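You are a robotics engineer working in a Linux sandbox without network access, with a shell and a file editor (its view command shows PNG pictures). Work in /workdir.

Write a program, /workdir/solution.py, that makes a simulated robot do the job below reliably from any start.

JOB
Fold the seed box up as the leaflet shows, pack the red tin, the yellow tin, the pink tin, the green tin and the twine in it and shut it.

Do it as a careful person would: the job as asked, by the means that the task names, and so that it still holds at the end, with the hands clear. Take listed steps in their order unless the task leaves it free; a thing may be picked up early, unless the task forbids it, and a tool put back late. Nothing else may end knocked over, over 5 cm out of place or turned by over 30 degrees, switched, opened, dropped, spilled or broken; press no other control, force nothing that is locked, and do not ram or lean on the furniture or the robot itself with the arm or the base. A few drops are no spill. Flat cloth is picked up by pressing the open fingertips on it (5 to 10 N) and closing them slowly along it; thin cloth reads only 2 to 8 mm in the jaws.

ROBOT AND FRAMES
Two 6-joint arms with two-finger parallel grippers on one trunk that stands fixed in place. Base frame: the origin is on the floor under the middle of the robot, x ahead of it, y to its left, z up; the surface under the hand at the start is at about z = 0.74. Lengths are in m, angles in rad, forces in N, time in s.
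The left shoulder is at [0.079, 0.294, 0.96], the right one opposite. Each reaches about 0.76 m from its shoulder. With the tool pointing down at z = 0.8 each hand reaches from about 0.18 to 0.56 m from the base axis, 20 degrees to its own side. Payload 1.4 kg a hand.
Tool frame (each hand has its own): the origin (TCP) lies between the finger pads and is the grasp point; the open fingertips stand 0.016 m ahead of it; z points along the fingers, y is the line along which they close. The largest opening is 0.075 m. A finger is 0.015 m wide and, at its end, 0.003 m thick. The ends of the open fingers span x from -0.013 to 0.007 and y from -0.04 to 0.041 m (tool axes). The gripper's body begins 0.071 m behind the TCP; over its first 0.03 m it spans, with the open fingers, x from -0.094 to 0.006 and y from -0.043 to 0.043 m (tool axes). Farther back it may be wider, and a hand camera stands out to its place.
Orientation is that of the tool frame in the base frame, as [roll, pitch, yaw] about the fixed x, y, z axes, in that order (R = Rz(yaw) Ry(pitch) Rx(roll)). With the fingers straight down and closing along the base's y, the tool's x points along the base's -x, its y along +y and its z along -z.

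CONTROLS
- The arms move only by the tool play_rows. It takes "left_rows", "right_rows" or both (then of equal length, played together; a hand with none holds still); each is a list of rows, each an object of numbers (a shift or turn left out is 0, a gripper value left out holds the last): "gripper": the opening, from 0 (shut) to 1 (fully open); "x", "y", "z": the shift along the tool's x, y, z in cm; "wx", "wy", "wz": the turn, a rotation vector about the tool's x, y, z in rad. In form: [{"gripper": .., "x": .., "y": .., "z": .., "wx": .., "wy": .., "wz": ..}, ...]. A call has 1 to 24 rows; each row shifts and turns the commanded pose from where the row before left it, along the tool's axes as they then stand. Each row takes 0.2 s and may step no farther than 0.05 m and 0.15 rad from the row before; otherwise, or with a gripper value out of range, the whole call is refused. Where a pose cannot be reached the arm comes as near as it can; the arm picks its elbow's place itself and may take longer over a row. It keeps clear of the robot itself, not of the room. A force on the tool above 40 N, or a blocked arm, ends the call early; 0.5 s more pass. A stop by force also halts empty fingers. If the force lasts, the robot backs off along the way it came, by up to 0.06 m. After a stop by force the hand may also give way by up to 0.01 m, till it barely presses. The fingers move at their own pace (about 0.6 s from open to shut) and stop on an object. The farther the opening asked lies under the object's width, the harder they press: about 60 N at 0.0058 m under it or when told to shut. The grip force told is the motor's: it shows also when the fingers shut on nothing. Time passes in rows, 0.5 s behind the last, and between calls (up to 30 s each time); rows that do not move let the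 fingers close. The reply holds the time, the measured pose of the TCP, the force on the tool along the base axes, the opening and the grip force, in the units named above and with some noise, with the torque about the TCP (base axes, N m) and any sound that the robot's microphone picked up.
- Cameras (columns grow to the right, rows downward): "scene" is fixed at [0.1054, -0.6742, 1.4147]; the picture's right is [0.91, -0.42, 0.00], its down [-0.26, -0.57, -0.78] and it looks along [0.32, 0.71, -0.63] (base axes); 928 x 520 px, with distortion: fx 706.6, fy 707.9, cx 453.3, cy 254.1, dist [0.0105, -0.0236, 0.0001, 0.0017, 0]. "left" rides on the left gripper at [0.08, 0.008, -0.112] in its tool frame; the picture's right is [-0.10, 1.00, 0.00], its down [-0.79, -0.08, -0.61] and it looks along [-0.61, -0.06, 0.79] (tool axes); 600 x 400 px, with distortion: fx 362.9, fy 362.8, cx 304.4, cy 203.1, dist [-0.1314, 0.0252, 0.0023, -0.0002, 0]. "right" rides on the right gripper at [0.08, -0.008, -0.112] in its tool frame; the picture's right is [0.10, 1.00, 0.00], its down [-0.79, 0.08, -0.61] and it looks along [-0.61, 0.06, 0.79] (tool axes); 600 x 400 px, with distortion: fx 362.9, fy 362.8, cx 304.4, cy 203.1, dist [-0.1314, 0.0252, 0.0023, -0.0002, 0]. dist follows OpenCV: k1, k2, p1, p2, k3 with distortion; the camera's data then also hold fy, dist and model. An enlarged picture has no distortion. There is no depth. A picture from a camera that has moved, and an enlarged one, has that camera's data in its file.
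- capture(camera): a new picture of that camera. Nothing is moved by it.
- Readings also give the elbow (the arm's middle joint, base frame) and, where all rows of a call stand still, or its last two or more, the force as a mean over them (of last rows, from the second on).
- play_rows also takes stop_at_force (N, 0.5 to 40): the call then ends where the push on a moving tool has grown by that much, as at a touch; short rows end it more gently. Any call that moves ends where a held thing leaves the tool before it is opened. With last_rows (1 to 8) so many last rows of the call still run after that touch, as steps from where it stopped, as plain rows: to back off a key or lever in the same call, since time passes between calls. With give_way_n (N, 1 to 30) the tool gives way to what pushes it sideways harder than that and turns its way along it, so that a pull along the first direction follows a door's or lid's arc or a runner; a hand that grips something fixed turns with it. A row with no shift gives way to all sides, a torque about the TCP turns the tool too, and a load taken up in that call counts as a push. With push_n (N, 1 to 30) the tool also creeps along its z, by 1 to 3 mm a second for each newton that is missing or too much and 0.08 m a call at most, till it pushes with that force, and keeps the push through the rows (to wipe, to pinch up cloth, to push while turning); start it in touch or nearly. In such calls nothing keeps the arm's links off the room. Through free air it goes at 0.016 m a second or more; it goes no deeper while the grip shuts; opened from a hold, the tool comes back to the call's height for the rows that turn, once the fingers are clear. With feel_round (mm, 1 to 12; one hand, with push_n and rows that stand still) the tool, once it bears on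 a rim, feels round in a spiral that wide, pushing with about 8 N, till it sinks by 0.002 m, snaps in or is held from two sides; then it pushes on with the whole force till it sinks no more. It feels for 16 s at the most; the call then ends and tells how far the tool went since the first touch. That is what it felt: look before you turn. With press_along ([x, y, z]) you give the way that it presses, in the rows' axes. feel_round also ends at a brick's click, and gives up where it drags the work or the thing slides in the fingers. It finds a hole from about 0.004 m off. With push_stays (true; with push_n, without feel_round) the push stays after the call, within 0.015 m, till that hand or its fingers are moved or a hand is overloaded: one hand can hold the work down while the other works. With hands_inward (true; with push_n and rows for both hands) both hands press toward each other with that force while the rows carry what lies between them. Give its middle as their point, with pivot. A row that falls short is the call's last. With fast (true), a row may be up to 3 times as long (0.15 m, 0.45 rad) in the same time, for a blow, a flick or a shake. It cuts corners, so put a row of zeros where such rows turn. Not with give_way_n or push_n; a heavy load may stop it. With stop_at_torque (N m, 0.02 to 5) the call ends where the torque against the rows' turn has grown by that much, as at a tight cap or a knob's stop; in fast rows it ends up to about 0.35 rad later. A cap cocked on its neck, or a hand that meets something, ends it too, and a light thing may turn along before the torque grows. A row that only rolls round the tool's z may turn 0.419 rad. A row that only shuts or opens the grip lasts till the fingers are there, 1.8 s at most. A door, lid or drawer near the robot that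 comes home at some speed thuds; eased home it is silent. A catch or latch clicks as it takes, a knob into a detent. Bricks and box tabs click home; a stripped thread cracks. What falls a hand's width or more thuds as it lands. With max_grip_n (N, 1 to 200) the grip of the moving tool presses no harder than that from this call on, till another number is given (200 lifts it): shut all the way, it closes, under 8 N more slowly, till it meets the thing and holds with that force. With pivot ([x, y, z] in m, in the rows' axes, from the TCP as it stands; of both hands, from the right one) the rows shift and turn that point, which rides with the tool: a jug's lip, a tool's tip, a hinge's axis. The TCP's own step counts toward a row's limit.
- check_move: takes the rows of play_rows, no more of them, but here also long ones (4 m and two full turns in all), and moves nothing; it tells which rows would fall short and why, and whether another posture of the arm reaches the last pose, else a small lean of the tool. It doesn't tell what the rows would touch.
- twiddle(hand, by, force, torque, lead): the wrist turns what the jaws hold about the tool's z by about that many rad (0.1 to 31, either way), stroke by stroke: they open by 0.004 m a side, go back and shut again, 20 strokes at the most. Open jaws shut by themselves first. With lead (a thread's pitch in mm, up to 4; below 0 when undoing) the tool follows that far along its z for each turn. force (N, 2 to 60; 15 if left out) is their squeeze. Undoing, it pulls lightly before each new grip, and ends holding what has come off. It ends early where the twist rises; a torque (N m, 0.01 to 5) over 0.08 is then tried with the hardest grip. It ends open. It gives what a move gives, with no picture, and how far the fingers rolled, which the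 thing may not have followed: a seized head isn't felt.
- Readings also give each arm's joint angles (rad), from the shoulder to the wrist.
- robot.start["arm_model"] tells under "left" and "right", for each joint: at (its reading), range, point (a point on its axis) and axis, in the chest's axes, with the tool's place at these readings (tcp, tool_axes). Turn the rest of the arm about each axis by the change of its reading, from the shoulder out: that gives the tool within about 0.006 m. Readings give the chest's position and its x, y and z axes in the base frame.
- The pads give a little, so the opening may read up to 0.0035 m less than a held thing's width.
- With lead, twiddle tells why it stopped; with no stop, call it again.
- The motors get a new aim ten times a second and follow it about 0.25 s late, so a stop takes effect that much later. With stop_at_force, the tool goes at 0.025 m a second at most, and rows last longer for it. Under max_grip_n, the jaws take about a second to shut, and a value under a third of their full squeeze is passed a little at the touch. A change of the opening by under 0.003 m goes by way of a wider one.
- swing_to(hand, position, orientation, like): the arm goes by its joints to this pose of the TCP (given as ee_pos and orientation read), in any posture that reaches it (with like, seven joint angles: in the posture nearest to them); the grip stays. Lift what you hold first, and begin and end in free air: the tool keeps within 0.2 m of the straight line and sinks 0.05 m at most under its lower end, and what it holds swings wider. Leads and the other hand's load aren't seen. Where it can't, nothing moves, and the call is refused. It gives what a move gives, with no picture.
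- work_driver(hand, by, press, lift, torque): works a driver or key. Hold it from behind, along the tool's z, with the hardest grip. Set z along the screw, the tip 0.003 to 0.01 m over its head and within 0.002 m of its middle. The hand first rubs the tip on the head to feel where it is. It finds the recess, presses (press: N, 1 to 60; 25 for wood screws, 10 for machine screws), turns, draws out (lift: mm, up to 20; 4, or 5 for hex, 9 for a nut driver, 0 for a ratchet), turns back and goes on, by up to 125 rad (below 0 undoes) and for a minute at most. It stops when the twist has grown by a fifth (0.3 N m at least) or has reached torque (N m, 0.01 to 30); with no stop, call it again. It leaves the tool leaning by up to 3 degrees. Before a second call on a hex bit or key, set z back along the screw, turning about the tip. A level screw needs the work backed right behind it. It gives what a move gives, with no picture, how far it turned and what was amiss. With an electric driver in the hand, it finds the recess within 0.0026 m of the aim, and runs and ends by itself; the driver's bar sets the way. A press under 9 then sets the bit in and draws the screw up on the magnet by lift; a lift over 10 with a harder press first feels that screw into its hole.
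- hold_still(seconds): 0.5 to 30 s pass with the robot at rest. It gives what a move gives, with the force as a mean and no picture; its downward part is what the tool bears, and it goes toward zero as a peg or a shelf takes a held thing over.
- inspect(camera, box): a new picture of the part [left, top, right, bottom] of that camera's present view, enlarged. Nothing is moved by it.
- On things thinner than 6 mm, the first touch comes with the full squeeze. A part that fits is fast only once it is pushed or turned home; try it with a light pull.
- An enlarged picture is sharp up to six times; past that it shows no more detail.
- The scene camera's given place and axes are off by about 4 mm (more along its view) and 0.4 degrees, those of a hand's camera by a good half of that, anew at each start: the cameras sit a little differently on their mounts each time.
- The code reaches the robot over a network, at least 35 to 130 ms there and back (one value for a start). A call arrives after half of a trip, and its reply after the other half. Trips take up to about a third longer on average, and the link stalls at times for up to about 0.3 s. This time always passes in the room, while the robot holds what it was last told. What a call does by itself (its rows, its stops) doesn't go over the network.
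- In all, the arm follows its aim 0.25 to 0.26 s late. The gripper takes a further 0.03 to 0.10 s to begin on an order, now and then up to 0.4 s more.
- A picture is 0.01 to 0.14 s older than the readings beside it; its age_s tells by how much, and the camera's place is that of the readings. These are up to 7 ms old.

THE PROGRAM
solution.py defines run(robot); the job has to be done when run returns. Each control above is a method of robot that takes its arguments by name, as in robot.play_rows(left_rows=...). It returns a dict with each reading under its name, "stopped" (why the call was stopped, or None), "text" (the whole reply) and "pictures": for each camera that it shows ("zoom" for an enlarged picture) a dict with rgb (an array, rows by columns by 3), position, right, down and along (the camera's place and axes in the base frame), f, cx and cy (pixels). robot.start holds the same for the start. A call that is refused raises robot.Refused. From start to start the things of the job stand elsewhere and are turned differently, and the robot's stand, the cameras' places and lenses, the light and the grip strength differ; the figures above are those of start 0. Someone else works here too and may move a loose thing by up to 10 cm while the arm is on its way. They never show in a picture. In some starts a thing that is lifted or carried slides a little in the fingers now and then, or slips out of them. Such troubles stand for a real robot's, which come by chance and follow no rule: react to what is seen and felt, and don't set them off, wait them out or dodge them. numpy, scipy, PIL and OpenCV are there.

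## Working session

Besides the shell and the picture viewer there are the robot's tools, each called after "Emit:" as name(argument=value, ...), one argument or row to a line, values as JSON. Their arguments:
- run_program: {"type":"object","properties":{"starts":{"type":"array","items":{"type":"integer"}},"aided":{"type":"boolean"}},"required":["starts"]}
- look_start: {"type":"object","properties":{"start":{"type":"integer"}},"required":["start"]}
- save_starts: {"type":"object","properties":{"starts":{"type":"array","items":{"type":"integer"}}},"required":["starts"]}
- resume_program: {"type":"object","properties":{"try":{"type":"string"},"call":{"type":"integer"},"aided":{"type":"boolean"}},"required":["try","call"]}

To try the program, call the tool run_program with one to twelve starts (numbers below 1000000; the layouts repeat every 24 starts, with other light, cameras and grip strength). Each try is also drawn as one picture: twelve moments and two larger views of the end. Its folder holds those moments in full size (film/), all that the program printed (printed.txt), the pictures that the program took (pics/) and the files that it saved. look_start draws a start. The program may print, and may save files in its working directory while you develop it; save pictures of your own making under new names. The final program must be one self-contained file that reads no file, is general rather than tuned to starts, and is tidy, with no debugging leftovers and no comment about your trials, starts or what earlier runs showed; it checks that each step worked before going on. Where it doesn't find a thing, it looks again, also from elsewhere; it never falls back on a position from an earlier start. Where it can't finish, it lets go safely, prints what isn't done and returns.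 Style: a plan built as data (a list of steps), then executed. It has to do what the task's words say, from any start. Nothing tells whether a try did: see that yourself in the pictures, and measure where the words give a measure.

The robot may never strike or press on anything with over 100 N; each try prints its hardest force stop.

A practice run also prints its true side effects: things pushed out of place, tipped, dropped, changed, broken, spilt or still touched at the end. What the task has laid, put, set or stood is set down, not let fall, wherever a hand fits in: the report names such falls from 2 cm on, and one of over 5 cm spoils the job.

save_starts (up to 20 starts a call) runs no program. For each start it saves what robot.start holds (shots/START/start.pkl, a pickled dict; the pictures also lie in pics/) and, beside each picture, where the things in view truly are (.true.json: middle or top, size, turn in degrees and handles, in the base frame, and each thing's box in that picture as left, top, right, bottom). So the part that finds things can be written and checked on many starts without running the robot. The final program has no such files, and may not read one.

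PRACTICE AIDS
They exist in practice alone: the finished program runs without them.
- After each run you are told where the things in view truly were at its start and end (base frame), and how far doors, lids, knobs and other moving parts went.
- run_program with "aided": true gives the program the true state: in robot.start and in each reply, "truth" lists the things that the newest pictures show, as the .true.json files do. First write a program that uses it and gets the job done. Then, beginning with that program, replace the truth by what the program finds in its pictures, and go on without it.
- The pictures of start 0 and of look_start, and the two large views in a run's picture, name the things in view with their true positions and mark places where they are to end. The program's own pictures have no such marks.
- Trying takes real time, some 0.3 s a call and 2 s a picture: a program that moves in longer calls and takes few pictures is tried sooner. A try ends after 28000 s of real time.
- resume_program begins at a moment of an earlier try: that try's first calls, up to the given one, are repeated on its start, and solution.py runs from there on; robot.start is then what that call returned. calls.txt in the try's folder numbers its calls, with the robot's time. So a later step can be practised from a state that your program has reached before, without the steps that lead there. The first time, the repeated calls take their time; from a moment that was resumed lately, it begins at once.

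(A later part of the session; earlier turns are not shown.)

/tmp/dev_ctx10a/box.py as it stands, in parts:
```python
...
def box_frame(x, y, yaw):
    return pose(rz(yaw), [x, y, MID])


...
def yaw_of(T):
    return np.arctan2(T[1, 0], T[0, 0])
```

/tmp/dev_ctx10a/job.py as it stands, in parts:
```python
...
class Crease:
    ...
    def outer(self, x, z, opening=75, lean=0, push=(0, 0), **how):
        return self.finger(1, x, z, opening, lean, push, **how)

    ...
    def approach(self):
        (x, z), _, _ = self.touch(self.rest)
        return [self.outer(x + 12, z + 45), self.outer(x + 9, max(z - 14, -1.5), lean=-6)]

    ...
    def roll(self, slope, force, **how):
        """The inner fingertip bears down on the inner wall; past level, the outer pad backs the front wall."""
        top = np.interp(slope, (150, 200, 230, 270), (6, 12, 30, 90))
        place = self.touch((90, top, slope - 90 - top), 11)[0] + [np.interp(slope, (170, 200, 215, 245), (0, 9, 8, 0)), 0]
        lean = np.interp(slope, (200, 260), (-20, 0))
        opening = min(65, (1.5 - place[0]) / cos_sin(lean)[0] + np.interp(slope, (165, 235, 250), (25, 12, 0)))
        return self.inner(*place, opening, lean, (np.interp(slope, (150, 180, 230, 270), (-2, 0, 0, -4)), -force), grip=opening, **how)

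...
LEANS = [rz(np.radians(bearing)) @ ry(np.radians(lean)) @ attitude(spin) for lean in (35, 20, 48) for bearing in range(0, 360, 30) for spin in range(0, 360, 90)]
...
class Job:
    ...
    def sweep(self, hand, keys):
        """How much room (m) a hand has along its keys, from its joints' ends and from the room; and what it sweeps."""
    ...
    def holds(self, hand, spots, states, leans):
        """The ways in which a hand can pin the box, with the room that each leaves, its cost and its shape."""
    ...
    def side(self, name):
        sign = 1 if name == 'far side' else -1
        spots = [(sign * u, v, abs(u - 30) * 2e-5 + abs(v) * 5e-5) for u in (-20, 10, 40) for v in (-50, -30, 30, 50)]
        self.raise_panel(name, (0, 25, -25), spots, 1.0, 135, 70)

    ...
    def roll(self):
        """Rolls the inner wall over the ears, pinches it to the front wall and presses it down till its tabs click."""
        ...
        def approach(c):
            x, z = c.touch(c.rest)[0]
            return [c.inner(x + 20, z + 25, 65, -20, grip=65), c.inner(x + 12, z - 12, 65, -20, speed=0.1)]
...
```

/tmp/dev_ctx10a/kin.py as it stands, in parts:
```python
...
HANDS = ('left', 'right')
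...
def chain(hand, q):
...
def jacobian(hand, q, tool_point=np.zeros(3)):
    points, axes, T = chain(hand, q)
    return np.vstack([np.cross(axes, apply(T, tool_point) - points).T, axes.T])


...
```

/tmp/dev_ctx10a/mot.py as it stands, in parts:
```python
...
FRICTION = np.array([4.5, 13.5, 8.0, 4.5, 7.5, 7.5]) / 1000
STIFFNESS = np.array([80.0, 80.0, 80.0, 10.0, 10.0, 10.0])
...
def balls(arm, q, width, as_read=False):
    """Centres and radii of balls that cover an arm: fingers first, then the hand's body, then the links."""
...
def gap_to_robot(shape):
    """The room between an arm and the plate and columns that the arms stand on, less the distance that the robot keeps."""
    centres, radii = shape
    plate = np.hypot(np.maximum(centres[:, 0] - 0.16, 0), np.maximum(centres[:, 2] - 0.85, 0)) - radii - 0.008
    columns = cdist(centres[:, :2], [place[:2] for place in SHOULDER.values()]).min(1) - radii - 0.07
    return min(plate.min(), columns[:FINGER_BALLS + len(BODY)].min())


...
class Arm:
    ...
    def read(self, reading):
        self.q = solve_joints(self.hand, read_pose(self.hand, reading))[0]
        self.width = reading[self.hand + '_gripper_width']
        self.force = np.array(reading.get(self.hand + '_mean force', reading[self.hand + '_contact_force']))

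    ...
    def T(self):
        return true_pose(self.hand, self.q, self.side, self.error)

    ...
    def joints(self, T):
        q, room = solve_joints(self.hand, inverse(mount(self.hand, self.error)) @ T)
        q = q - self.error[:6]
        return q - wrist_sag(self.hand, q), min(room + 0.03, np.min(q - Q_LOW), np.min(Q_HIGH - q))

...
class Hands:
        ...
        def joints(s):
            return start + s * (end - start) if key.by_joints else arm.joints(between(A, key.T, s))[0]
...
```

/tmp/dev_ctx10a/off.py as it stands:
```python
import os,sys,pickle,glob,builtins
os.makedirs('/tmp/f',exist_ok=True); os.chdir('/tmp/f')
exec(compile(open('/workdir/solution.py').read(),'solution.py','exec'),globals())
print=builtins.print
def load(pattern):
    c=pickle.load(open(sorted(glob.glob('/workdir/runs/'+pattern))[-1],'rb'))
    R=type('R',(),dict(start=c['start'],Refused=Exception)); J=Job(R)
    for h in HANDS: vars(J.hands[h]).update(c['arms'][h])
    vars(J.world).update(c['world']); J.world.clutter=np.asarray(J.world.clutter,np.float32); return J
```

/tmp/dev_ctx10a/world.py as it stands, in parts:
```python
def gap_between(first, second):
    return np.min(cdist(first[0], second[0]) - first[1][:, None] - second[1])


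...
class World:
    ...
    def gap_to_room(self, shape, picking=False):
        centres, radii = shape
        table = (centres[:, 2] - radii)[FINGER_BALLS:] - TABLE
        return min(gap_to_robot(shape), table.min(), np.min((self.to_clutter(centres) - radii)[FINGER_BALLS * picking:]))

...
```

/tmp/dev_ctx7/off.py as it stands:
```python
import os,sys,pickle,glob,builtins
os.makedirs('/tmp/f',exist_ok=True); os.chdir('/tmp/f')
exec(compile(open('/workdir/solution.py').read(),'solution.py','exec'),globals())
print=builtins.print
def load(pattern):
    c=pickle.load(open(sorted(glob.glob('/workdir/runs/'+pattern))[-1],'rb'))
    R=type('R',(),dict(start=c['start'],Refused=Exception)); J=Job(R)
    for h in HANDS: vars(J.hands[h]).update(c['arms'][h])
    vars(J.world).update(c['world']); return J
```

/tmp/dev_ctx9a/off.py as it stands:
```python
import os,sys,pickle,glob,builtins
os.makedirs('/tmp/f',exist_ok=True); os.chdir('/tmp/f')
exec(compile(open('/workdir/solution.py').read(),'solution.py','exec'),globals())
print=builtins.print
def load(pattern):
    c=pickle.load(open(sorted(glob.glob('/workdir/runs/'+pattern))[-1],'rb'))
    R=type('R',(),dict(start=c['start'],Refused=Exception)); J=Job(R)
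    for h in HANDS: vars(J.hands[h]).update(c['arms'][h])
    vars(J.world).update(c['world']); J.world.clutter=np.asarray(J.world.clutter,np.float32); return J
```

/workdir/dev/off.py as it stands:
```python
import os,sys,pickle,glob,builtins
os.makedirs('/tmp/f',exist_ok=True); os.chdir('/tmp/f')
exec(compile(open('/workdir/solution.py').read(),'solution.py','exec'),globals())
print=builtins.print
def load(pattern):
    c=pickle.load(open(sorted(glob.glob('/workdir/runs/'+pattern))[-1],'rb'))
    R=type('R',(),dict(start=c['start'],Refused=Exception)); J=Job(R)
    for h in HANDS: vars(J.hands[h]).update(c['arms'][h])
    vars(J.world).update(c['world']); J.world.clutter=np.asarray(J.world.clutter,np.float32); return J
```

Emit:
run_program(
  starts=[5,6,8,10],
  aided=true,
)

```text
start 5: the program crashed; ended at 321 s after 218 calls; force stops 0; side effects: swap box is still touched; picture: runs/059_start5/film.png
truly, at the start (base frame, m): seed box middle [0.358, 0.067, 0.741], turned 172.0 degrees; red tin middle [0.574, -0.141, 0.755], turned 143.0 degrees; seed box inside top [0.357, 0.065, 0.743], turned 172.0 degrees; yellow tin middle [0.582, -0.076, 0.755], turned 160.0 degrees; pink tin middle [0.59, -0.01, 0.755], turned 177.0 degrees; green tin middle [0.598, 0.055, 0.755], turned -166.0 degrees; twine middle [0.606, 0.121, 0.756], turned 83.0 degrees; seed box front wall middle [0.371, 0.168, 0.741], turned to -0.0 degrees (shut 90.0, open 0.0); seed box wall top middle [0.375, 0.197, 0.741], turned to -0.0 degrees (shut 90.0, open 0.0); seed box inner wall middle [0.379, 0.225, 0.741], turned to -0.0 degrees (shut 90.0, open 0.0); seed box right front ear middle [0.25, 0.185, 0.741], turned to -0.0 degrees (shut 90.0, open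 0.0); red sock middle [0.314, -0.519, 0.767]; seed box left front ear middle [0.492, 0.153, 0.741], turned to -0.0 degrees (shut 90.0, open 0.0); seed box right side middle [0.237, 0.083, 0.741], turned to 0.0 degrees (shut 90.0, open 0.0); dark wooden tray middle [0.378, -0.515, 0.76], turned -90.0 degrees; seed box left side middle [0.479, 0.051, 0.741], turned to 0.0 degrees (shut 90.0, open 0.0)
truly, at the end (base frame, m): seed box middle [0.358, 0.066, 0.741], turned 172.0 degrees; red tin middle [0.574, -0.141, 0.755], turned 143.0 degrees; seed box inside top [0.358, 0.064, 0.743], turned 172.0 degrees; yellow tin middle [0.582, -0.076, 0.755], turned 160.0 degrees; pink tin middle [0.59, -0.01, 0.755], turned 177.0 degrees; green tin middle [0.598, 0.055, 0.755], turned -166.0 degrees; twine middle [0.606, 0.121, 0.756], turned 83.0 degrees; seed box inner wall middle [0.38, 0.224, 0.742], turned to 1.0 degrees (shut 90.0, open 0.0); seed box wall top middle [0.376, 0.196, 0.742], turned to 0.8 degrees (shut 90.0, open 0.0); seed box front wall middle [0.372, 0.167, 0.742], turned to 0.0 degrees (shut 90.0, open 0.0); seed box back wall middle [0.344, -0.036, 0.741], turned to 0.1 degrees (shut 90.0, open 0.0); seed box left side middle [0.479, 0.049, 0.742], turned to 0.1 degrees (shut 90.0, open 0.0); seed box right side middle [0.237, 0.082, 0.742], turned to 0.1 degrees (shut 90.0, open 0.0); seed box left front ear middle [0.493, 0.151, 0.742], turned to -0.0 degrees (shut 90.0, open 0.0); seed box left back ear middle [0.465, -0.052, 0.742], turned to 0.1 degrees (shut 90.0, open 0.0); seed box right front ear middle [0.251, 0.184, 0.742], turned to -0.0 degrees (shut 90.0, open 0.0)
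truly, parts that move: seed box front wall turns from 90 (shut) to 0 (open) degrees: -0 at the start, -0 to 7.5 on the way, 0 at the end; seed box wall top turns from 90 (shut) to 0 (open) degrees: -0 at the start, -0 to 5.5 on the way, 0.8 at the end; seed box inner wall turns from 90 (shut) to 0 (open) degrees: -0 at the start, -0 to 4.9 on the way, 1 at the end; seed box right front ear turns from 90 (shut) to 0 (open) degrees: -0 at the start, -0 to -0 on the way, -0 at the end; seed box left front ear turns from 90 (shut) to 0 (open) degrees: -0 at the start, -0 to -0 on the way, -0 at the end; seed box right side turns from 90 (shut) to 0 (open) degrees: 0 at the start, 0 to 0.1 on the way, 0.1 at the end; seed box left side turns from 90 (shut) to 0 (open) degrees: 0 at the start, 0 to 0.1 on the way, 0.1 at the end; seed box right back ear turns from 90 (shut) to 0 (open) degrees: 0 at the start, 0 to 0 on the way, 0 at the end
Traceback (most recent call last):
  File "solution.py", line 2163, in run
    def run(robot): dev_run(robot,[PLAN[0],('t',lift_test)])
                    ~~~~~~~^^^^^^^^^^^^^^^^^^^^^^^^^^^^^^^^^
  File "solution.py", line 2137, in dev_run
    pickle.dump(dict(start=R.start,n=R.n,step=k+1,gauge=GAUGE[0],arms={h:vars(J.hands[h]) for h in HANDS},world={**vars(J.world),'clutter':J.world.clutter.astype(np.float16)},job=job),open(f"ck_{k+1}_{J.hands.reading['time_s']}.pkl",'wb'))
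    ~~~~~~~~~~~^^^^^^^^^^^^^^^^^^^^^^^^^^^^^^^^^^^^^^^^^^^^^^^^^^^^^^^^^^^^^^^^^^^^^^^^^^^^^^^^^^^^^^^^^^^^^^^^^^^^^^^^^^^^^^^^^^^^^^^^^^^^^^^^^^^^^^^^^^^^^^^^^^^^^^^^^^^^^^^^^^^^^^^^^^^^^^^^^^^^^^^^^^^^^^^^^^^^^^^^^^^^^^^^^^^^^^^^^^^^^^^^
_pickle.PicklingError: Can't pickle <class '<run_path>.Hold'>: import of module '<run_path>' failed

start 6: the program crashed; ended at 314 s after 202 calls; force stops 0; side effects: swap box is still touched; picture: runs/059_start6/film.png
truly, at the start (base frame, m): seed box middle [0.344, 0.137, 0.741], turned 157.0 degrees; red tin middle [0.546, -0.117, 0.755], turned 145.0 degrees; seed box inside top [0.343, 0.136, 0.743], turned 157.0 degrees; yellow tin middle [0.552, -0.052, 0.755], turned 162.0 degrees; pink tin middle [0.557, 0.014, 0.755], turned 179.0 degrees; green tin middle [0.563, 0.08, 0.755], turned -164.0 degrees; twine middle [0.569, 0.146, 0.756], turned 85.0 degrees; seed box left lid wing middle [0.366, -0.093, 0.741], turned to 0.0 degrees (shut 90.0, open 0.0); seed box lid middle [0.265, -0.046, 0.741], turned to 0.0 degrees (shut 90.0, open 0.0); seed box lid flap middle [0.228, -0.131, 0.741], turned to 0.0 degrees (shut 90.0, open 0.0); hand towel middle [0.34, -0.267, 0.76]; seed box left back ear middle [0.416, -0.005, 0.741], turned to 0.0 degrees (shut 90.0, open 0.0); seed box back wall middle [0.303, 0.043, 0.741], turned to -0.0 degrees (shut 90.0, open 0.0); seed box right side middle [0.232, 0.186, 0.741], turned to 0.0 degrees (shut 90.0, open 0.0); seed box right lid wing middle [0.161, -0.004, 0.741], turned to 0.0 degrees (shut 90.0, open 0.0); seed box front wall middle [0.385, 0.231, 0.741], turned to -0.0 degrees (shut 90.0, open 0.0)
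truly, at the end (base frame, m): seed box middle [0.343, 0.136, 0.741], turned 157.0 degrees; red tin middle [0.546, -0.117, 0.755], turned 145.0 degrees; seed box inside top [0.342, 0.134, 0.743], turned 157.0 degrees; yellow tin middle [0.552, -0.052, 0.755], turned 162.0 degrees; pink tin middle [0.557, 0.014, 0.755], turned 179.0 degrees; twine middle [0.569, 0.146, 0.756], turned 85.0 degrees; seed box inner wall middle [0.406, 0.282, 0.742], turned to 0.8 degrees (shut 90.0, open 0.0); seed box wall top middle [0.395, 0.256, 0.742], turned to 0.7 degrees (shut 90.0, open 0.0); seed box front wall middle [0.384, 0.23, 0.742], turned to 0.1 degrees (shut 90.0, open 0.0); seed box back wall middle [0.303, 0.042, 0.741], turned to 0.1 degrees (shut 90.0, open 0.0); seed box left side middle [0.455, 0.087, 0.742], turned to 0.1 degrees (shut 90.0, open 0.0); seed box right side middle [0.231, 0.184, 0.742], turned to 0.1 degrees (shut 90.0, open 0.0); seed box right front ear middle [0.272, 0.278, 0.742], turned to -0.0 degrees (shut 90.0, open 0.0); seed box left back ear middle [0.415, -0.006, 0.742], turned to 0.1 degrees (shut 90.0, open 0.0); seed box left front ear middle [0.496, 0.182, 0.742], turned to -0.0 degrees (shut 90.0, open 0.0); seed box right back ear middle [0.191, 0.09, 0.742], turned to 0.1 degrees (shut 90.0, open 0.0)
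truly, parts that move: seed box left lid wing turns from 90 (shut) to 0 (open) degrees: 0 at the start, 0 to 0 on the way, 0 at the end; seed box lid turns from 90 (shut) to 0 (open) degrees: 0 at the start, 0 to 0 on the way, 0 at the end; seed box lid flap turns from 90 (shut) to 0 (open) degrees: 0 at the start, 0 to 0 on the way, 0 at the end; seed box left back ear turns from 90 (shut) to 0 (open) degrees: 0 at the start, 0 to 0.1 on the way, 0.1 at the end; seed box back wall turns from 90 (shut) to 0 (open) degrees: -0 at the start, -0 to 0.1 on the way, 0.1 at the end; seed box right side turns from 90 (shut) to 0 (open) degrees: 0 at the start, 0 to 0.1 on the way, 0.1 at the end; seed box right lid wing turns from 90 (shut) to 0 (open) degrees: 0 at the start, 0 to 0 on the way, 0 at the end; seed box front wall turns from 90 (shut) to 0 (open) degrees: -0 at the start, -0 to 7.8 on the way, 0.1 at the end
Traceback (most recent call last):
  File "solution.py", line 2163, in run
    def run(robot): dev_run(robot,[PLAN[0],('t',lift_test)])
                    ~~~~~~~^^^^^^^^^^^^^^^^^^^^^^^^^^^^^^^^^
  File "solution.py", line 2137, in dev_run
    pickle.dump(dict(start=R.start,n=R.n,step=k+1,gauge=GAUGE[0],arms={h:vars(J.hands[h]) for h in HANDS},world={**vars(J.world),'clutter':J.world.clutter.astype(np.float16)},job=job),open(f"ck_{k+1}_{J.hands.reading['time_s']}.pkl",'wb'))
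    ~~~~~~~~~~~^^^^^^^^^^^^^^^^^^^^^^^^^^^^^^^^^^^^^^^^^^^^^^^^^^^^^^^^^^^^^^^^^^^^^^^^^^^^^^^^^^^^^^^^^^^^^^^^^^^^^^^^^^^^^^^^^^^^^^^^^^^^^^^^^^^^^^^^^^^^^^^^^^^^^^^^^^^^^^^^^^^^^^^^^^^^^^^^^^^^^^^^^^^^^^^^^^^^^^^^^^^^^^^^^^^^^^^^^^^^^^^^
_pickle.PicklingError: Can't pickle <class '<run_path>.Hold'>: import of module '<run_path>' failed

start 8: the program crashed; ended at 252 s after 163 calls; force stops 0; side effects: swap box is still touched; picture: runs/059_start8/film.png
truly, at the start (base frame, m): seed box middle [0.339, 0.122, 0.741], turned -162.0 degrees; red tin middle [0.652, 0.096, 0.755], turned -32.0 degrees; seed box inside top [0.339, 0.12, 0.743], turned -162.0 degrees; yellow tin middle [0.649, 0.03, 0.755], turned -15.0 degrees; pink tin middle [0.647, -0.036, 0.755], turned 2.0 degrees; green tin middle [0.644, -0.102, 0.755], turned 19.0 degrees; twine middle [0.642, -0.168, 0.756], turned -92.0 degrees; seed box front wall middle [0.306, 0.219, 0.741], turned to -0.0 degrees (shut 90.0, open 0.0); seed box wall top middle [0.297, 0.246, 0.741], turned to -0.0 degrees (shut 90.0, open 0.0); seed box inner wall middle [0.288, 0.273, 0.741], turned to -0.0 degrees (shut 90.0, open 0.0); seed box left front ear middle [0.422, 0.258, 0.741], turned to -0.0 degrees (shut 90.0, open 0.0); seed box left side middle [0.455, 0.161, 0.741], turned to 0.0 degrees (shut 90.0, open 0.0); red sock middle [0.314, -0.519, 0.767]; seed box right front ear middle [0.191, 0.18, 0.741], turned to -0.0 degrees (shut 90.0, open 0.0); seed box right side middle [0.223, 0.083, 0.741], turned to -0.0 degrees (shut 90.0, open 0.0); seed box back wall middle [0.371, 0.025, 0.741], turned to -0.0 degrees (shut 90.0, open 0.0)
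truly, at the end (base frame, m): seed box middle [0.34, 0.119, 0.741], turned -162.0 degrees; red tin middle [0.652, 0.096, 0.755], turned -32.0 degrees; seed box inside top [0.34, 0.117, 0.743], turned -162.0 degrees; yellow tin middle [0.649, 0.03, 0.755], turned -15.0 degrees; pink tin middle [0.647, -0.036, 0.755], turned 2.0 degrees; green tin middle [0.644, -0.102, 0.755], turned 19.0 degrees; twine middle [0.642, -0.168, 0.756], turned -92.0 degrees; seed box inner wall middle [0.291, 0.271, 0.743], turned to 1.3 degrees (shut 90.0, open 0.0); seed box wall top middle [0.3, 0.244, 0.742], turned to 1.2 degrees (shut 90.0, open 0.0); seed box front wall middle [0.309, 0.216, 0.742], turned to 0.4 degrees (shut 90.0, open 0.0); seed box back wall middle [0.371, 0.021, 0.741], turned to 0.1 degrees (shut 90.0, open 0.0); seed box left front ear middle [0.425, 0.254, 0.742], turned to -0.0 degrees (shut 90.0, open 0.0); seed box left side middle [0.456, 0.156, 0.742], turned to 0.1 degrees (shut 90.0, open 0.0); seed box right side middle [0.223, 0.082, 0.742], turned to 0.1 degrees (shut 90.0, open 0.0); seed box left back ear middle [0.487, 0.059, 0.742], turned to 0.1 degrees (shut 90.0, open 0.0); seed box right back ear middle [0.255, -0.015, 0.742], turned to 0.1 degrees (shut 90.0, open 0.0)
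truly, parts that move: seed box front wall turns from 90 (shut) to 0 (open) degrees: -0 at the start, -0 to 7.4 on the way, 0.4 at the end; seed box wall top turns from 90 (shut) to 0 (open) degrees: -0 at the start, -0 to 5 on the way, 1.2 at the end; seed box inner wall turns from 90 (shut) to 0 (open) degrees: -0 at the start, -0 to 4.5 on the way, 1.3 at the end; seed box left front ear turns from 90 (shut) to 0 (open) degrees: -0 at the start, -0 to -0 on the way, -0 at the end; seed box left side turns from 90 (shut) to 0 (open) degrees: 0 at the start, 0 to 0.1 on the way, 0.1 at the end; seed box right front ear turns from 90 (shut) to 0 (open) degrees: -0 at the start, -0 to -0 on the way, -0 at the end; seed box right side turns from 90 (shut) to 0 (open) degrees: -0 at the start, -0 to 0.1 on the way, 0.1 at the end; seed box back wall turns from 90 (shut) to 0 (open) degrees: -0 at the start, -0 to 0.1 on the way, 0.1 at the end
Traceback (most recent call last):
  File "solution.py", line 2163, in run
    def run(robot): dev_run(robot,[PLAN[0],('t',lift_test)])
                    ~~~~~~~^^^^^^^^^^^^^^^^^^^^^^^^^^^^^^^^^
  File "solution.py", line 2137, in dev_run
    pickle.dump(dict(start=R.start,n=R.n,step=k+1,gauge=GAUGE[0],arms={h:vars(J.hands[h]) for h in HANDS},world={**vars(J.world),'clutter':J.world.clutter.astype(np.float16)},job=job),open(f"ck_{k+1}_{J.hands.reading['time_s']}.pkl",'wb'))
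    ~~~~~~~~~~~^^^^^^^^^^^^^^^^^^^^^^^^^^^^^^^^^^^^^^^^^^^^^^^^^^^^^^^^^^^^^^^^^^^^^^^^^^^^^^^^^^^^^^^^^^^^^^^^^^^^^^^^^^^^^^^^^^^^^^^^^^^^^^^^^^^^^^^^^^^^^^^^^^^^^^^^^^^^^^^^^^^^^^^^^^^^^^^^^^^^^^^^^^^^^^^^^^^^^^^^^^^^^^^^^^^^^^^^^^^^^^^^
_pickle.PicklingError: Can't pickle <class '<run_path>.Hold'>: import of module '<run_path>' failed

start 10: the program crashed; ended at 319 s after 216 calls; force stops 0; side effects: swap box is still touched; picture: runs/059_start10/film.png
truly, at the start (base frame, m): seed box middle [0.392, 0.126, 0.741], turned 161.0 degrees; red tin middle [0.635, 0.097, 0.755], turned -31.0 degrees; seed box inside top [0.391, 0.125, 0.743], turned 161.0 degrees; yellow tin middle [0.634, 0.031, 0.755], turned -14.0 degrees; pink tin middle [0.633, -0.035, 0.755], turned 3.0 degrees; green tin middle [0.633, -0.101, 0.755], turned 20.0 degrees; twine middle [0.632, -0.167, 0.756], turned -91.0 degrees; seed box lid flap middle [0.296, -0.149, 0.741], turned to 0.0 degrees (shut 90.0, open 0.0); seed box right side middle [0.277, 0.167, 0.741], turned to 0.0 degrees (shut 90.0, open 0.0); seed box lid middle [0.326, -0.062, 0.741], turned to 0.0 degrees (shut 90.0, open 0.0); seed box right front ear middle [0.311, 0.263, 0.741], turned to -0.0 degrees (shut 90.0, open 0.0); seed box front wall middle [0.426, 0.223, 0.741], turned to -0.0 degrees (shut 90.0, open 0.0); seed box wall top middle [0.435, 0.25, 0.741], turned to -0.0 degrees (shut 90.0, open 0.0); seed box inner wall middle [0.445, 0.277, 0.741], turned to -0.0 degrees (shut 90.0, open 0.0); hand towel middle [0.39, -0.267, 0.76]; seed box left lid wing middle [0.43, -0.102, 0.741], turned to 0.0 degrees (shut 90.0, open 0.0)
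truly, at the end (base frame, m): seed box middle [0.391, 0.124, 0.741], turned 161.0 degrees; red tin middle [0.635, 0.097, 0.755], turned -31.0 degrees; seed box inside top [0.39, 0.122, 0.743], turned 161.0 degrees; yellow tin middle [0.634, 0.031, 0.755], turned -14.0 degrees; pink tin middle [0.633, -0.035, 0.755], turned 3.0 degrees; green tin middle [0.633, -0.101, 0.755], turned 20.0 degrees; twine middle [0.632, -0.167, 0.756], turned -91.0 degrees; seed box inner wall middle [0.444, 0.274, 0.743], turned to 1.2 degrees (shut 90.0, open 0.0); seed box wall top middle [0.435, 0.247, 0.742], turned to 1.1 degrees (shut 90.0, open 0.0); seed box front wall middle [0.425, 0.22, 0.742], turned to 0.0 degrees (shut 90.0, open 0.0); seed box back wall middle [0.357, 0.027, 0.741], turned to 0.1 degrees (shut 90.0, open 0.0); seed box left side middle [0.506, 0.083, 0.742], turned to 0.1 degrees (shut 90.0, open 0.0); seed box left front ear middle [0.54, 0.18, 0.742], turned to -0.0 degrees (shut 90.0, open 0.0); seed box right side middle [0.276, 0.164, 0.742], turned to 0.1 degrees (shut 90.0, open 0.0); seed box left back ear middle [0.472, -0.013, 0.742], turned to 0.1 degrees (shut 90.0, open 0.0); seed box right front ear middle [0.31, 0.261, 0.742], turned to -0.0 degrees (shut 90.0, open 0.0)
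truly, parts that move: seed box lid flap turns from 90 (shut) to 0 (open) degrees: 0 at the start, 0 to 0 on the way, 0 at the end; seed box right side turns from 90 (shut) to 0 (open) degrees: 0 at the start, 0 to 0.1 on the way, 0.1 at the end; seed box lid turns from 90 (shut) to 0 (open) degrees: 0 at the start, 0 to 0 on the way, 0 at the end; seed box right front ear turns from 90 (shut) to 0 (open) degrees: -0 at the start, -0 to -0 on the way, -0 at the end; seed box front wall turns from 90 (shut) to 0 (open) degrees: -0 at the start, -0 to 7 on the way, 0 at the end; seed box wall top turns from 90 (shut) to 0 (open) degrees: -0 at the start, -0 to 4.9 on the way, 1.1 at the end; seed box inner wall turns from 90 (shut) to 0 (open) degrees: -0 at the start, -0 to 4.3 on the way, 1.2 at the end; seed box left lid wing turns from 90 (shut) to 0 (open) degrees: 0 at the start, 0 to 0 on the way, 0 at the end
Traceback (most recent call last):
  File "solution.py", line 2163, in run
    def run(robot): dev_run(robot,[PLAN[0],('t',lift_test)])
                    ~~~~~~~^^^^^^^^^^^^^^^^^^^^^^^^^^^^^^^^^
  File "solution.py", line 2137, in dev_run
    pickle.dump(dict(start=R.start,n=R.n,step=k+1,gauge=GAUGE[0],arms={h:vars(J.hands[h]) for h in HANDS},world={**vars(J.world),'clutter':J.world.clutter.astype(np.float16)},job=job),open(f"ck_{k+1}_{J.hands.reading['time_s']}.pkl",'wb'))
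    ~~~~~~~~~~~^^^^^^^^^^^^^^^^^^^^^^^^^^^^^^^^^^^^^^^^^^^^^^^^^^^^^^^^^^^^^^^^^^^^^^^^^^^^^^^^^^^^^^^^^^^^^^^^^^^^^^^^^^^^^^^^^^^^^^^^^^^^^^^^^^^^^^^^^^^^^^^^^^^^^^^^^^^^^^^^^^^^^^^^^^^^^^^^^^^^^^^^^^^^^^^^^^^^^^^^^^^^^^^^^^^^^^^^^^^^^^^^
_pickle.PicklingError: Can't pickle <class '<run_path>.Hold'>: import of module '<run_path>' failed
```

```bash
cd /workdir; for s in 5 6 8 10; do echo "# $s"; grep "^T " runs/059_start$s/log.txt | cut -c3-; done
```

```text
# 5
p0 N4.5 l-4 v0.045: z0 -2.2 | 1.2 0.6 | 18.8 19.3 | 19.0 19.5 | set 1.6 
p0 N9 l-4 v0.045: z0 -2.7 | 1.1 2.0 | 15.9 17.3 | 16.0 17.5 | set 1.3 
p0 N2.5 l-4 v0.045: z0 -2.2 | 0.9 1.8 | 16.2 18.0 | 16.4 18.3 | set 1.7 
p0 N4.5 l-14 v0.045: z0 -2.6 | 1.3 2.0 | 16.7 18.2 | 16.9 18.4 | set 1.8 
p0 N4.5 l5 v0.045: z0 -2.7 | 1.4 2.7 | 15.8 17.9 | 16.3 18.6 | set 1.7 
p0 N9 l5 v0.045: z0 -2.5 | 2.1 3.1 | 14.7 16.9 | 15.0 17.2 | set 1.4 
p0 N9 l-14 v0.045: z0 -2.5 | 1.6 1.8 | 21.8 23.2 | 22.0 23.5 | set 0.9 
p0 N6 l-4 v0.15: z0 -2.6 | 1.1 1.3 | 16.4 17.4 | 16.5 17.7 | set 1.5 
p0 N4.5 l-4 v0.045: z0 -2.1 | 1.6 2.6 | 17.8 19.9 | 18.3 20.6 | set 1.5 
p15 N4.5 l-4 v0.045: z0 -2.4 | 0.9 1.7 | 15.9 17.4 | 16.0 17.6 | set 1.7 
p15 N9 l-4 v0.045: z0 -2.2 | 1.3 2.0 | 18.2 20.1 | 18.3 20.2 | set 1.4 
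p15 N2.5 l-4 v0.045: z0 -2.2 | 0.8 1.8 | 16.6 17.0 | 18.4 1.8 | set 1.8 
p15 N4.5 l-14 v0.045: z0 -2.1 | 1.1 2.2 | 18.6 20.3 | 18.6 20.4 | set 1.6 
p15 N4.5 l5 v0.045: z0 -2.4 | 1.5 2.5 | 15.4 17.1 | 15.9 17.9 | set 1.7 
p15 N9 l5 v0.045: z0 -2.2 | 1.1 2.0 | 18.0 20.2 | 18.1 20.6 | set 1.0 
p15 N9 l-14 v0.045: z0 -2.7 | 1.0 1.2 | 15.5 15.9 | 15.6 16.1 | set 1.7 
p15 N6 l-4 v0.15: z0 -2.2 | 1.9 2.7 | 19.5 21.2 | 19.5 21.2 | set 1.2 
p15 N4.5 l-4 v0.045: z0 -2.5 | 0.9 1.6 | 16.3 17.4 | 16.4 17.4 | set 1.7 
# 6
p0 N4.5 l-4 v0.045: z0 -1.7 | 0.4 0.2 | 14.9 15.2 | 15.4 15.8 | set 1.8 
p0 N9 l-4 v0.045: z0 -1.9 | 0.3 1.7 | 16.2 18.4 | 16.8 19.0 | set 1.3 
p0 N2.5 l-4 v0.045: z0 -1.6 | 0.2 1.2 | 16.6 17.5 | 16.5 17.5 | set 1.7 
p0 N4.5 l-14 v0.045: z0 -1.5 | 2.4 3.7 | 16.1 18.0 | 16.5 18.7 | set 1.8 
p0 N4.5 l5 v0.045: z0 -1.8 | 0.5 1.6 | 16.5 18.2 | 16.5 18.2 | set 1.7 
p0 N9 l5 v0.045: z0 -1.7 | 0.1 1.7 | 18.2 20.0 | 18.0 20.0 | set 1.4 
p0 N9 l-14 v0.045: z0 -1.9 | 1.9 2.7 | 17.0 18.4 | 17.1 18.7 | set 1.4 
p0 N6 l-4 v0.15: z0 -2.0 | 0.6 1.4 | 16.6 17.9 | 16.5 18.1 | set 1.5 
p0 N4.5 l-4 v0.045: z0 -1.6 | 0.1 1.4 | 16.9 18.6 | 17.4 19.3 | set 1.5 
p15 N4.5 l-4 v0.045: z0 -2.1 | 0.8 1.5 | 12.9 14.0 | 13.0 14.2 | set 2.0 
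p15 N9 l-4 v0.045: z0 -1.7 | 0.2 1.9 | 17.6 20.4 | 17.7 20.6 | set 1.2 
p15 N2.5 l-4 v0.045: z0 -1.8 | 1.1 1.4 | 14.7 2.9 | 14.8 2.9 | set 2.9 
p15 N4.5 l-14 v0.045: z0 -1.8 | 2.0 4.0 | 16.4 18.7 | 16.5 18.9 | set 1.6 
p15 N4.5 l5 v0.045: z0 -1.7 | 0.5 1.4 | 16.0 17.3 | 16.0 17.4 | set 1.7 
p15 N9 l5 v0.045: z0 -1.9 | 0.6 1.8 | 15.9 17.4 | 15.9 17.4 | set 1.4 
p15 N9 l-14 v0.045: z0 -1.8 | 1.6 2.1 | 19.0 20.4 | 19.0 20.6 | set 1.3 
p15 N6 l-4 v0.15: z0 -2.2 | 0.6 1.3 | 14.3 15.2 | 14.4 15.4 | set 1.8 
p15 N4.5 l-4 v0.045: z0 -1.3 | 1.3 2.5 | 19.4 21.1 | 19.7 21.5 | set 1.6 
# 8
p0 N4.5 l-4 v0.045: z0 -1.6 | 1.2 1.1 | 21.1 2.1 | 21.2 2.0 | set 2.0 
p0 N9 l-4 v0.045: z0 -2.0 | 0.3 1.9 | 16.6 19.0 | 17.0 19.6 | set 1.2 
p0 N2.5 l-4 v0.045: z0 -1.5 | 1.5 2.5 | 18.4 20.3 | 18.5 20.4 | set 1.6 
p0 N4.5 l-14 v0.045: z0 -2.2 | 1.1 1.8 | 14.8 15.6 | 15.4 16.3 | set 1.7 
p0 N4.5 l5 v0.045: z0 -1.6 | 1.6 3.2 | 17.1 19.5 | 17.2 19.7 | set 1.6 
p0 N9 l5 v0.045: z0 -1.8 | 0.6 1.8 | 16.3 18.4 | 16.3 18.4 | set 1.4 
p0 N9 l-14 v0.045: z0 -1.6 | 0.9 1.9 | 18.6 20.2 | 18.6 20.4 | set 1.2 
p0 N6 l-4 v0.15: z0 -1.6 | 0.8 1.8 | 17.5 19.2 | 17.5 19.3 | set 1.4 
p0 N4.5 l-4 v0.045: z0 -1.7 | 0.9 1.9 | 17.1 19.0 | 17.2 19.0 | set 1.5 
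p15 N4.5 l-4 v0.045: z0 -1.3 | 0.4 1.6 | 17.7 19.5 | 17.8 19.7 | set 1.7 
p15 N9 l-4 v0.045: z0 -1.1 | 0.4 1.9 | 18.3 20.6 | 18.4 20.8 | set 1.2 
p15 N2.5 l-4 v0.045: z0 -1.2 | 0.4 1.2 | 21.1 3.1 | 21.4 3.1 | set 3.1 
# 10
p0 N4.5 l-4 v0.045: z0 -1.9 | 1.1 0.0 | 14.6 13.7 | 15.7 14.6 | set 1.9 
p0 N9 l-4 v0.045: z0 -1.5 | 0.8 1.9 | 18.2 20.1 | 18.4 20.2 | set 1.3 
p0 N2.5 l-4 v0.045: z0 -1.8 | 0.7 1.2 | 13.6 13.7 | 13.8 14.1 | set 2.1 
p0 N4.5 l-14 v0.045: z0 -1.5 | 1.5 2.6 | 14.2 15.0 | 15.0 16.1 | set 1.8 
p0 N4.5 l5 v0.045: z0 -1.5 | 0.6 1.7 | 14.7 15.2 | 14.6 15.6 | set 1.8 
p0 N9 l5 v0.045: z0 -1.5 | 0.9 1.7 | 16.0 17.0 | 15.9 17.1 | set 1.5 
p0 N9 l-14 v0.045: z0 -1.7 | 2.3 2.5 | 16.8 16.9 | 16.9 17.4 | set 1.5 
p0 N6 l-4 v0.15: z0 -1.2 | 0.7 1.4 | 18.4 19.5 | 18.8 20.1 | set 1.4 
p0 N4.5 l-4 v0.045: z0 -1.6 | 0.8 1.4 | 13.2 13.6 | 13.3 14.0 | set 2.0 
p15 N4.5 l-4 v0.045: z0 -1.1 | 0.8 1.9 | 17.4 19.4 | 17.6 19.5 | set 1.7 
p15 N9 l-4 v0.045: z0 -1.5 | 0.5 1.6 | 16.3 18.0 | 16.4 18.3 | set 1.3 
p15 N2.5 l-4 v0.045: z0 -1.5 | 0.9 1.2 | 16.4 16.7 | 16.4 17.1 | set 1.8 
p15 N4.5 l-14 v0.045: z0 -1.7 | 2.4 3.3 | 16.4 17.2 | 16.5 17.4 | set 1.8 
p15 N4.5 l5 v0.045: z0 -1.5 | 0.6 1.6 | 17.2 18.3 | 17.2 18.4 | set 1.7 
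p15 N9 l5 v0.045: z0 -1.8 | 0.3 1.6 | 14.9 15.5 | 14.7 15.5 | set 1.7 
p15 N9 l-14 v0.045: z0 -1.6 | 3.6 4.8 | 18.4 19.5 | 19.7 21.0 | set 1.3 
p15 N6 l-4 v0.15: z0 -1.9 | 1.0 1.2 | 17.6 18.4 | 17.8 18.6 | set 1.5 
p15 N4.5 l-4 v0.045: z0 -1.9 | 0.7 1.4 | 13.0 13.5 | 13.3 13.7 | set 2.1 
```

```bash
cd /workdir; ls runs/058_start7/pics | grep -v json | grep -i zoom; sed -n 1520,1524p runs/058_start7/solution.py | cut -c1-150; grep -n "inspect" runs/058_start7/calls.txt; cat dev/mon.py; cat runs/058_start7/printed.txt | head
```

```text
089_zoom.png
184_zoom.png
421_zoom.png
430_zoom.png
439_zoom.png
    def lift_edge(self, crease, strength):
        """Pinches the panel's edge, with the inner finger on the card before the crease, and rolls the hand inward."""
        hand, arm, length, press = crease.hand, self.hands[crease.hand], crease.length, strength * np.array([-6, -17])
        self.engage(crease)
        self.move(hand, crease.middle(length - 37.5, 0, 75, -1.5, press, rest=2))
74:74 130.3 s inspect
156:156 280.2 s inspect
375:375 733.7 s inspect
384:384 754.4 s inspect
392:392 776.4 s inspect
import sys; sys.path.insert(0,'/workdir/dev')
from dv import *
run=sys.argv[1]; pat=sys.argv[2] if len(sys.argv)>2 else ''; a=int(sys.argv[3]) if len(sys.argv)>3 else 0; b=int(sys.argv[4]) if len(sys.argv)>4 else 99; cols=int(sys.argv[5]) if len(sys.argv)>5 else 3
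fs=[f for f in sorted(glob.glob(f'/workdir/runs/{run}/pics/*.png')) if pat in os.path.basename(f) and not os.path.basename(f).startswith('000')][a:b]
ims=[]; W=1500//cols
for f in fs:
    im=np.array(Image.open(f).convert('RGB')); im=cv2.resize(im,(W,int(W*im.shape[0]/im.shape[1])),interpolation=cv2.INTER_AREA); cv2.putText(im,os.path.basename(f)[:-4],(3,14),0,0.5,(255,0,0),1); ims.append(im)
montage(ims,cols,'/tmp/a.png'); print(len(fs))
```

View /workdir/runs/058_start7/pics/184_zoom.png

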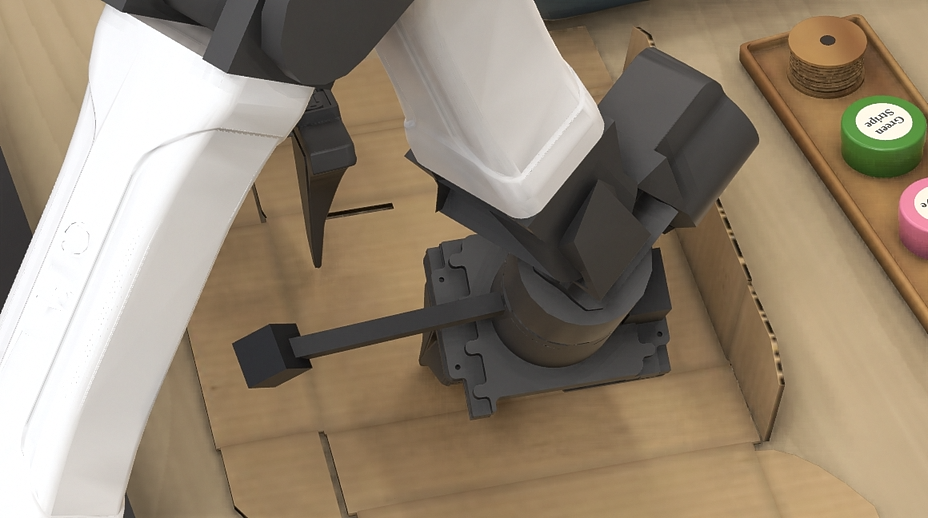

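```bash
cd /workdir; cat > /tmp/b2.py <<'E'
exec(open('/workdir/dev/off.py').read())
class Stop(Exception): pass
J=load('058_start7/ck_3_*'); orig=J.arrange
def arr(*a,**k):
    c,hold=orig(*a,**k); arm=J.hands[c.hand]; o=J.hands[hold.hand]
    hs=balls(o,o.joints(hold.key(J.world.box,0).T)[0],0)
    for key in c.approach()+[c.outer(c.length+12,30),c.outer(c.length+9,20,lean=-6)]:
        q,r=arm.joints(key.T); s=balls(arm,q,0.075); Jc=jacobian(c.hand,q)
        print(np.round(q*100),round(r,2),'robot',round(1000*gap_to_robot(s)),'arms',round(1000*gap_between(s,hs)),'room',round(1000*J.world.gap_to_room(s)),'fric force',np.round(np.abs(np.linalg.inv(Jc.T)[:3])@(FRICTION*STIFFNESS),1), np.round(1000*key.T[:3,3]), np.round(1000*chain(c.hand,q)[0][3:5]))
    raise Stop
J.arrange=arr
try: J.side('near side')
except Stop: pass
E
python3 /tmp/b2.py
```

```text
arrange 0.0058 ['left', 25, -1, 30] [-40, -50]
[-73.  22.  81.  19. -45.  90.] 0.67 robot 30 arms 58 room 30 fric force [6.1 4.9 4.6] [258.  68. 801.] [[ 250.  131. 1039.]
 [ 269.  114.  969.]]
[-77.  33.  94. -13. -37.  88.] 0.54 robot 17 arms 47 room 17 fric force [5.5 4.8 5.2] [259.  68. 761.] [[230. 137. 994.]
 [252. 115. 927.]]
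[-73.  26.  83.  13. -45.  90.] 0.65 robot 28 arms 51 room 28 fric force [6.  4.8 4.7] [258.  68. 788.] [[ 250.  131. 1026.]
 [ 269.  114.  956.]]
[-76.  24.  92.  -2. -37.  89.] 0.56 robot 19 arms 54 room 19 fric force [5.8 5.1 5.1] [259.  68. 782.] [[ 230.  137. 1016.]
 [ 252.  116.  949.]]
```

```bash
cd /workdir; cat > /tmp/b3.py <<'E'
exec(open('/workdir/dev/off.py').read())
class Stop(Exception): pass
J=load('058_start7/ck_9_*'); orig=J.arrange
print(J.world.box[:2,3]*1000, np.degrees(yaw_of(J.world.box)))
def arr(options,spots,states):
    for cost,hand,keys,c in options:
        r=[round(1000*J.sweep(hand,[k])[0]) for k in keys]; print(hand,c.along,c.flip,r)
    for h in HANDS: print(h,len(J.holds(h,spots,states,LEANS)))
    raise Stop
J.arrange=arr
try: J.roll()
except Stop: pass
def arr2(*a):
    orig(*a); raise Stop
J.arrange=arr2; B=J.world.box
for x,y,yaw in product((.36,.375,.39),(.0,.04,.1),(-10,0,10)):
    J.world.box=box_frame(x,y,np.radians(yaw)); print(x,y,yaw,end=' ')
    try: J.roll()
    except Stop: pass
    except Trouble: print('no')
E
python3 /tmp/b3.py | cut -c1-70
```

```text
[384.2  32.5] -6.715143101129473
left -55 1 [67, 62, 90, 85, 77, 22, -1000]
right -55 1 [-1000, -1000, -1000, -1000, 12, -1000, -1000]
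left -40 1 [65, 52, 86, 81, 86, 16, -1000]
right -40 1 [-1000, -1000, -1000, -1000, 5, -1000, -1000]
left 55 -1 [-1000, -1000, -1000, -1000, -1000, -1000, -1000]
right 55 -1 [-1000, -1000, -1000, -1000, -1000, -1000, 7]
left 40 -1 [-1000, -1000, -1000, -1000, -1000, -1000, -1000]
right 40 -1 [-1000, -1000, -1000, -1000, -1000, 5, 10]
left 116
right 145
0.36 0.0 -10 no
0.36 0.0 0 arrange 0.0079 ['left', -55, 1, 0] [0, -50]
0.36 0.0 10 arrange 0.0153 ['left', -55, 1, 0] [0, -50]
0.36 0.04 -10 arrange 0.0042 ['left', -55, 1, 0] [0, -20]
0.36 0.04 0 arrange 0.0098 ['left', -55, 1, 0] [0, -50]
0.36 0.04 10 arrange 0.015 ['left', -55, 1, 0] [0, -50]
0.36 0.1 -10 arrange 0.009 ['left', -55, 1, 0] [-30, -35]
0.36 0.1 0 arrange 0.0109 ['left', -40, 1, 0] [0, -50]
0.36 0.1 10 arrange 0.0126 ['left', -40, 1, 0] [0, -50]
0.375 0.0 -10 no
0.375 0.0 0 no
0.375 0.0 10 arrange 0.0149 ['left', -55, 1, 0] [0, -50]
0.375 0.04 -10 no
0.375 0.04 0 arrange 0.0079 ['left', -55, 1, 0] [0, -50]
0.375 0.04 10 arrange 0.015 ['left', -55, 1, 0] [0, -50]
0.375 0.1 -10 arrange 0.0061 ['left', -55, 1, 0] [0, -50]
0.375 0.1 0 arrange 0.0098 ['left', -55, 1, 0] [-30, -35]
0.375 0.1 10 arrange 0.0123 ['left', -40, 1, 0] [0, -50]
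0.39 0.0 -10 no
0.39 0.0 0 no
0.39 0.0 10 arrange 0.0087 ['left', -55, 1, 0] [0, -50]
0.39 0.04 -10 no
0.39 0.04 0 no
0.39 0.04 10 arrange 0.0122 ['left', -55, 1, 0] [0, -50]
0.39 0.1 -10 no
0.39 0.1 0 arrange 0.0077 ['left', -55, 1, 0] [-30, -50]
0.39 0.1 10 arrange 0.012 ['left', -55, 1, 0] [0, -50]
```

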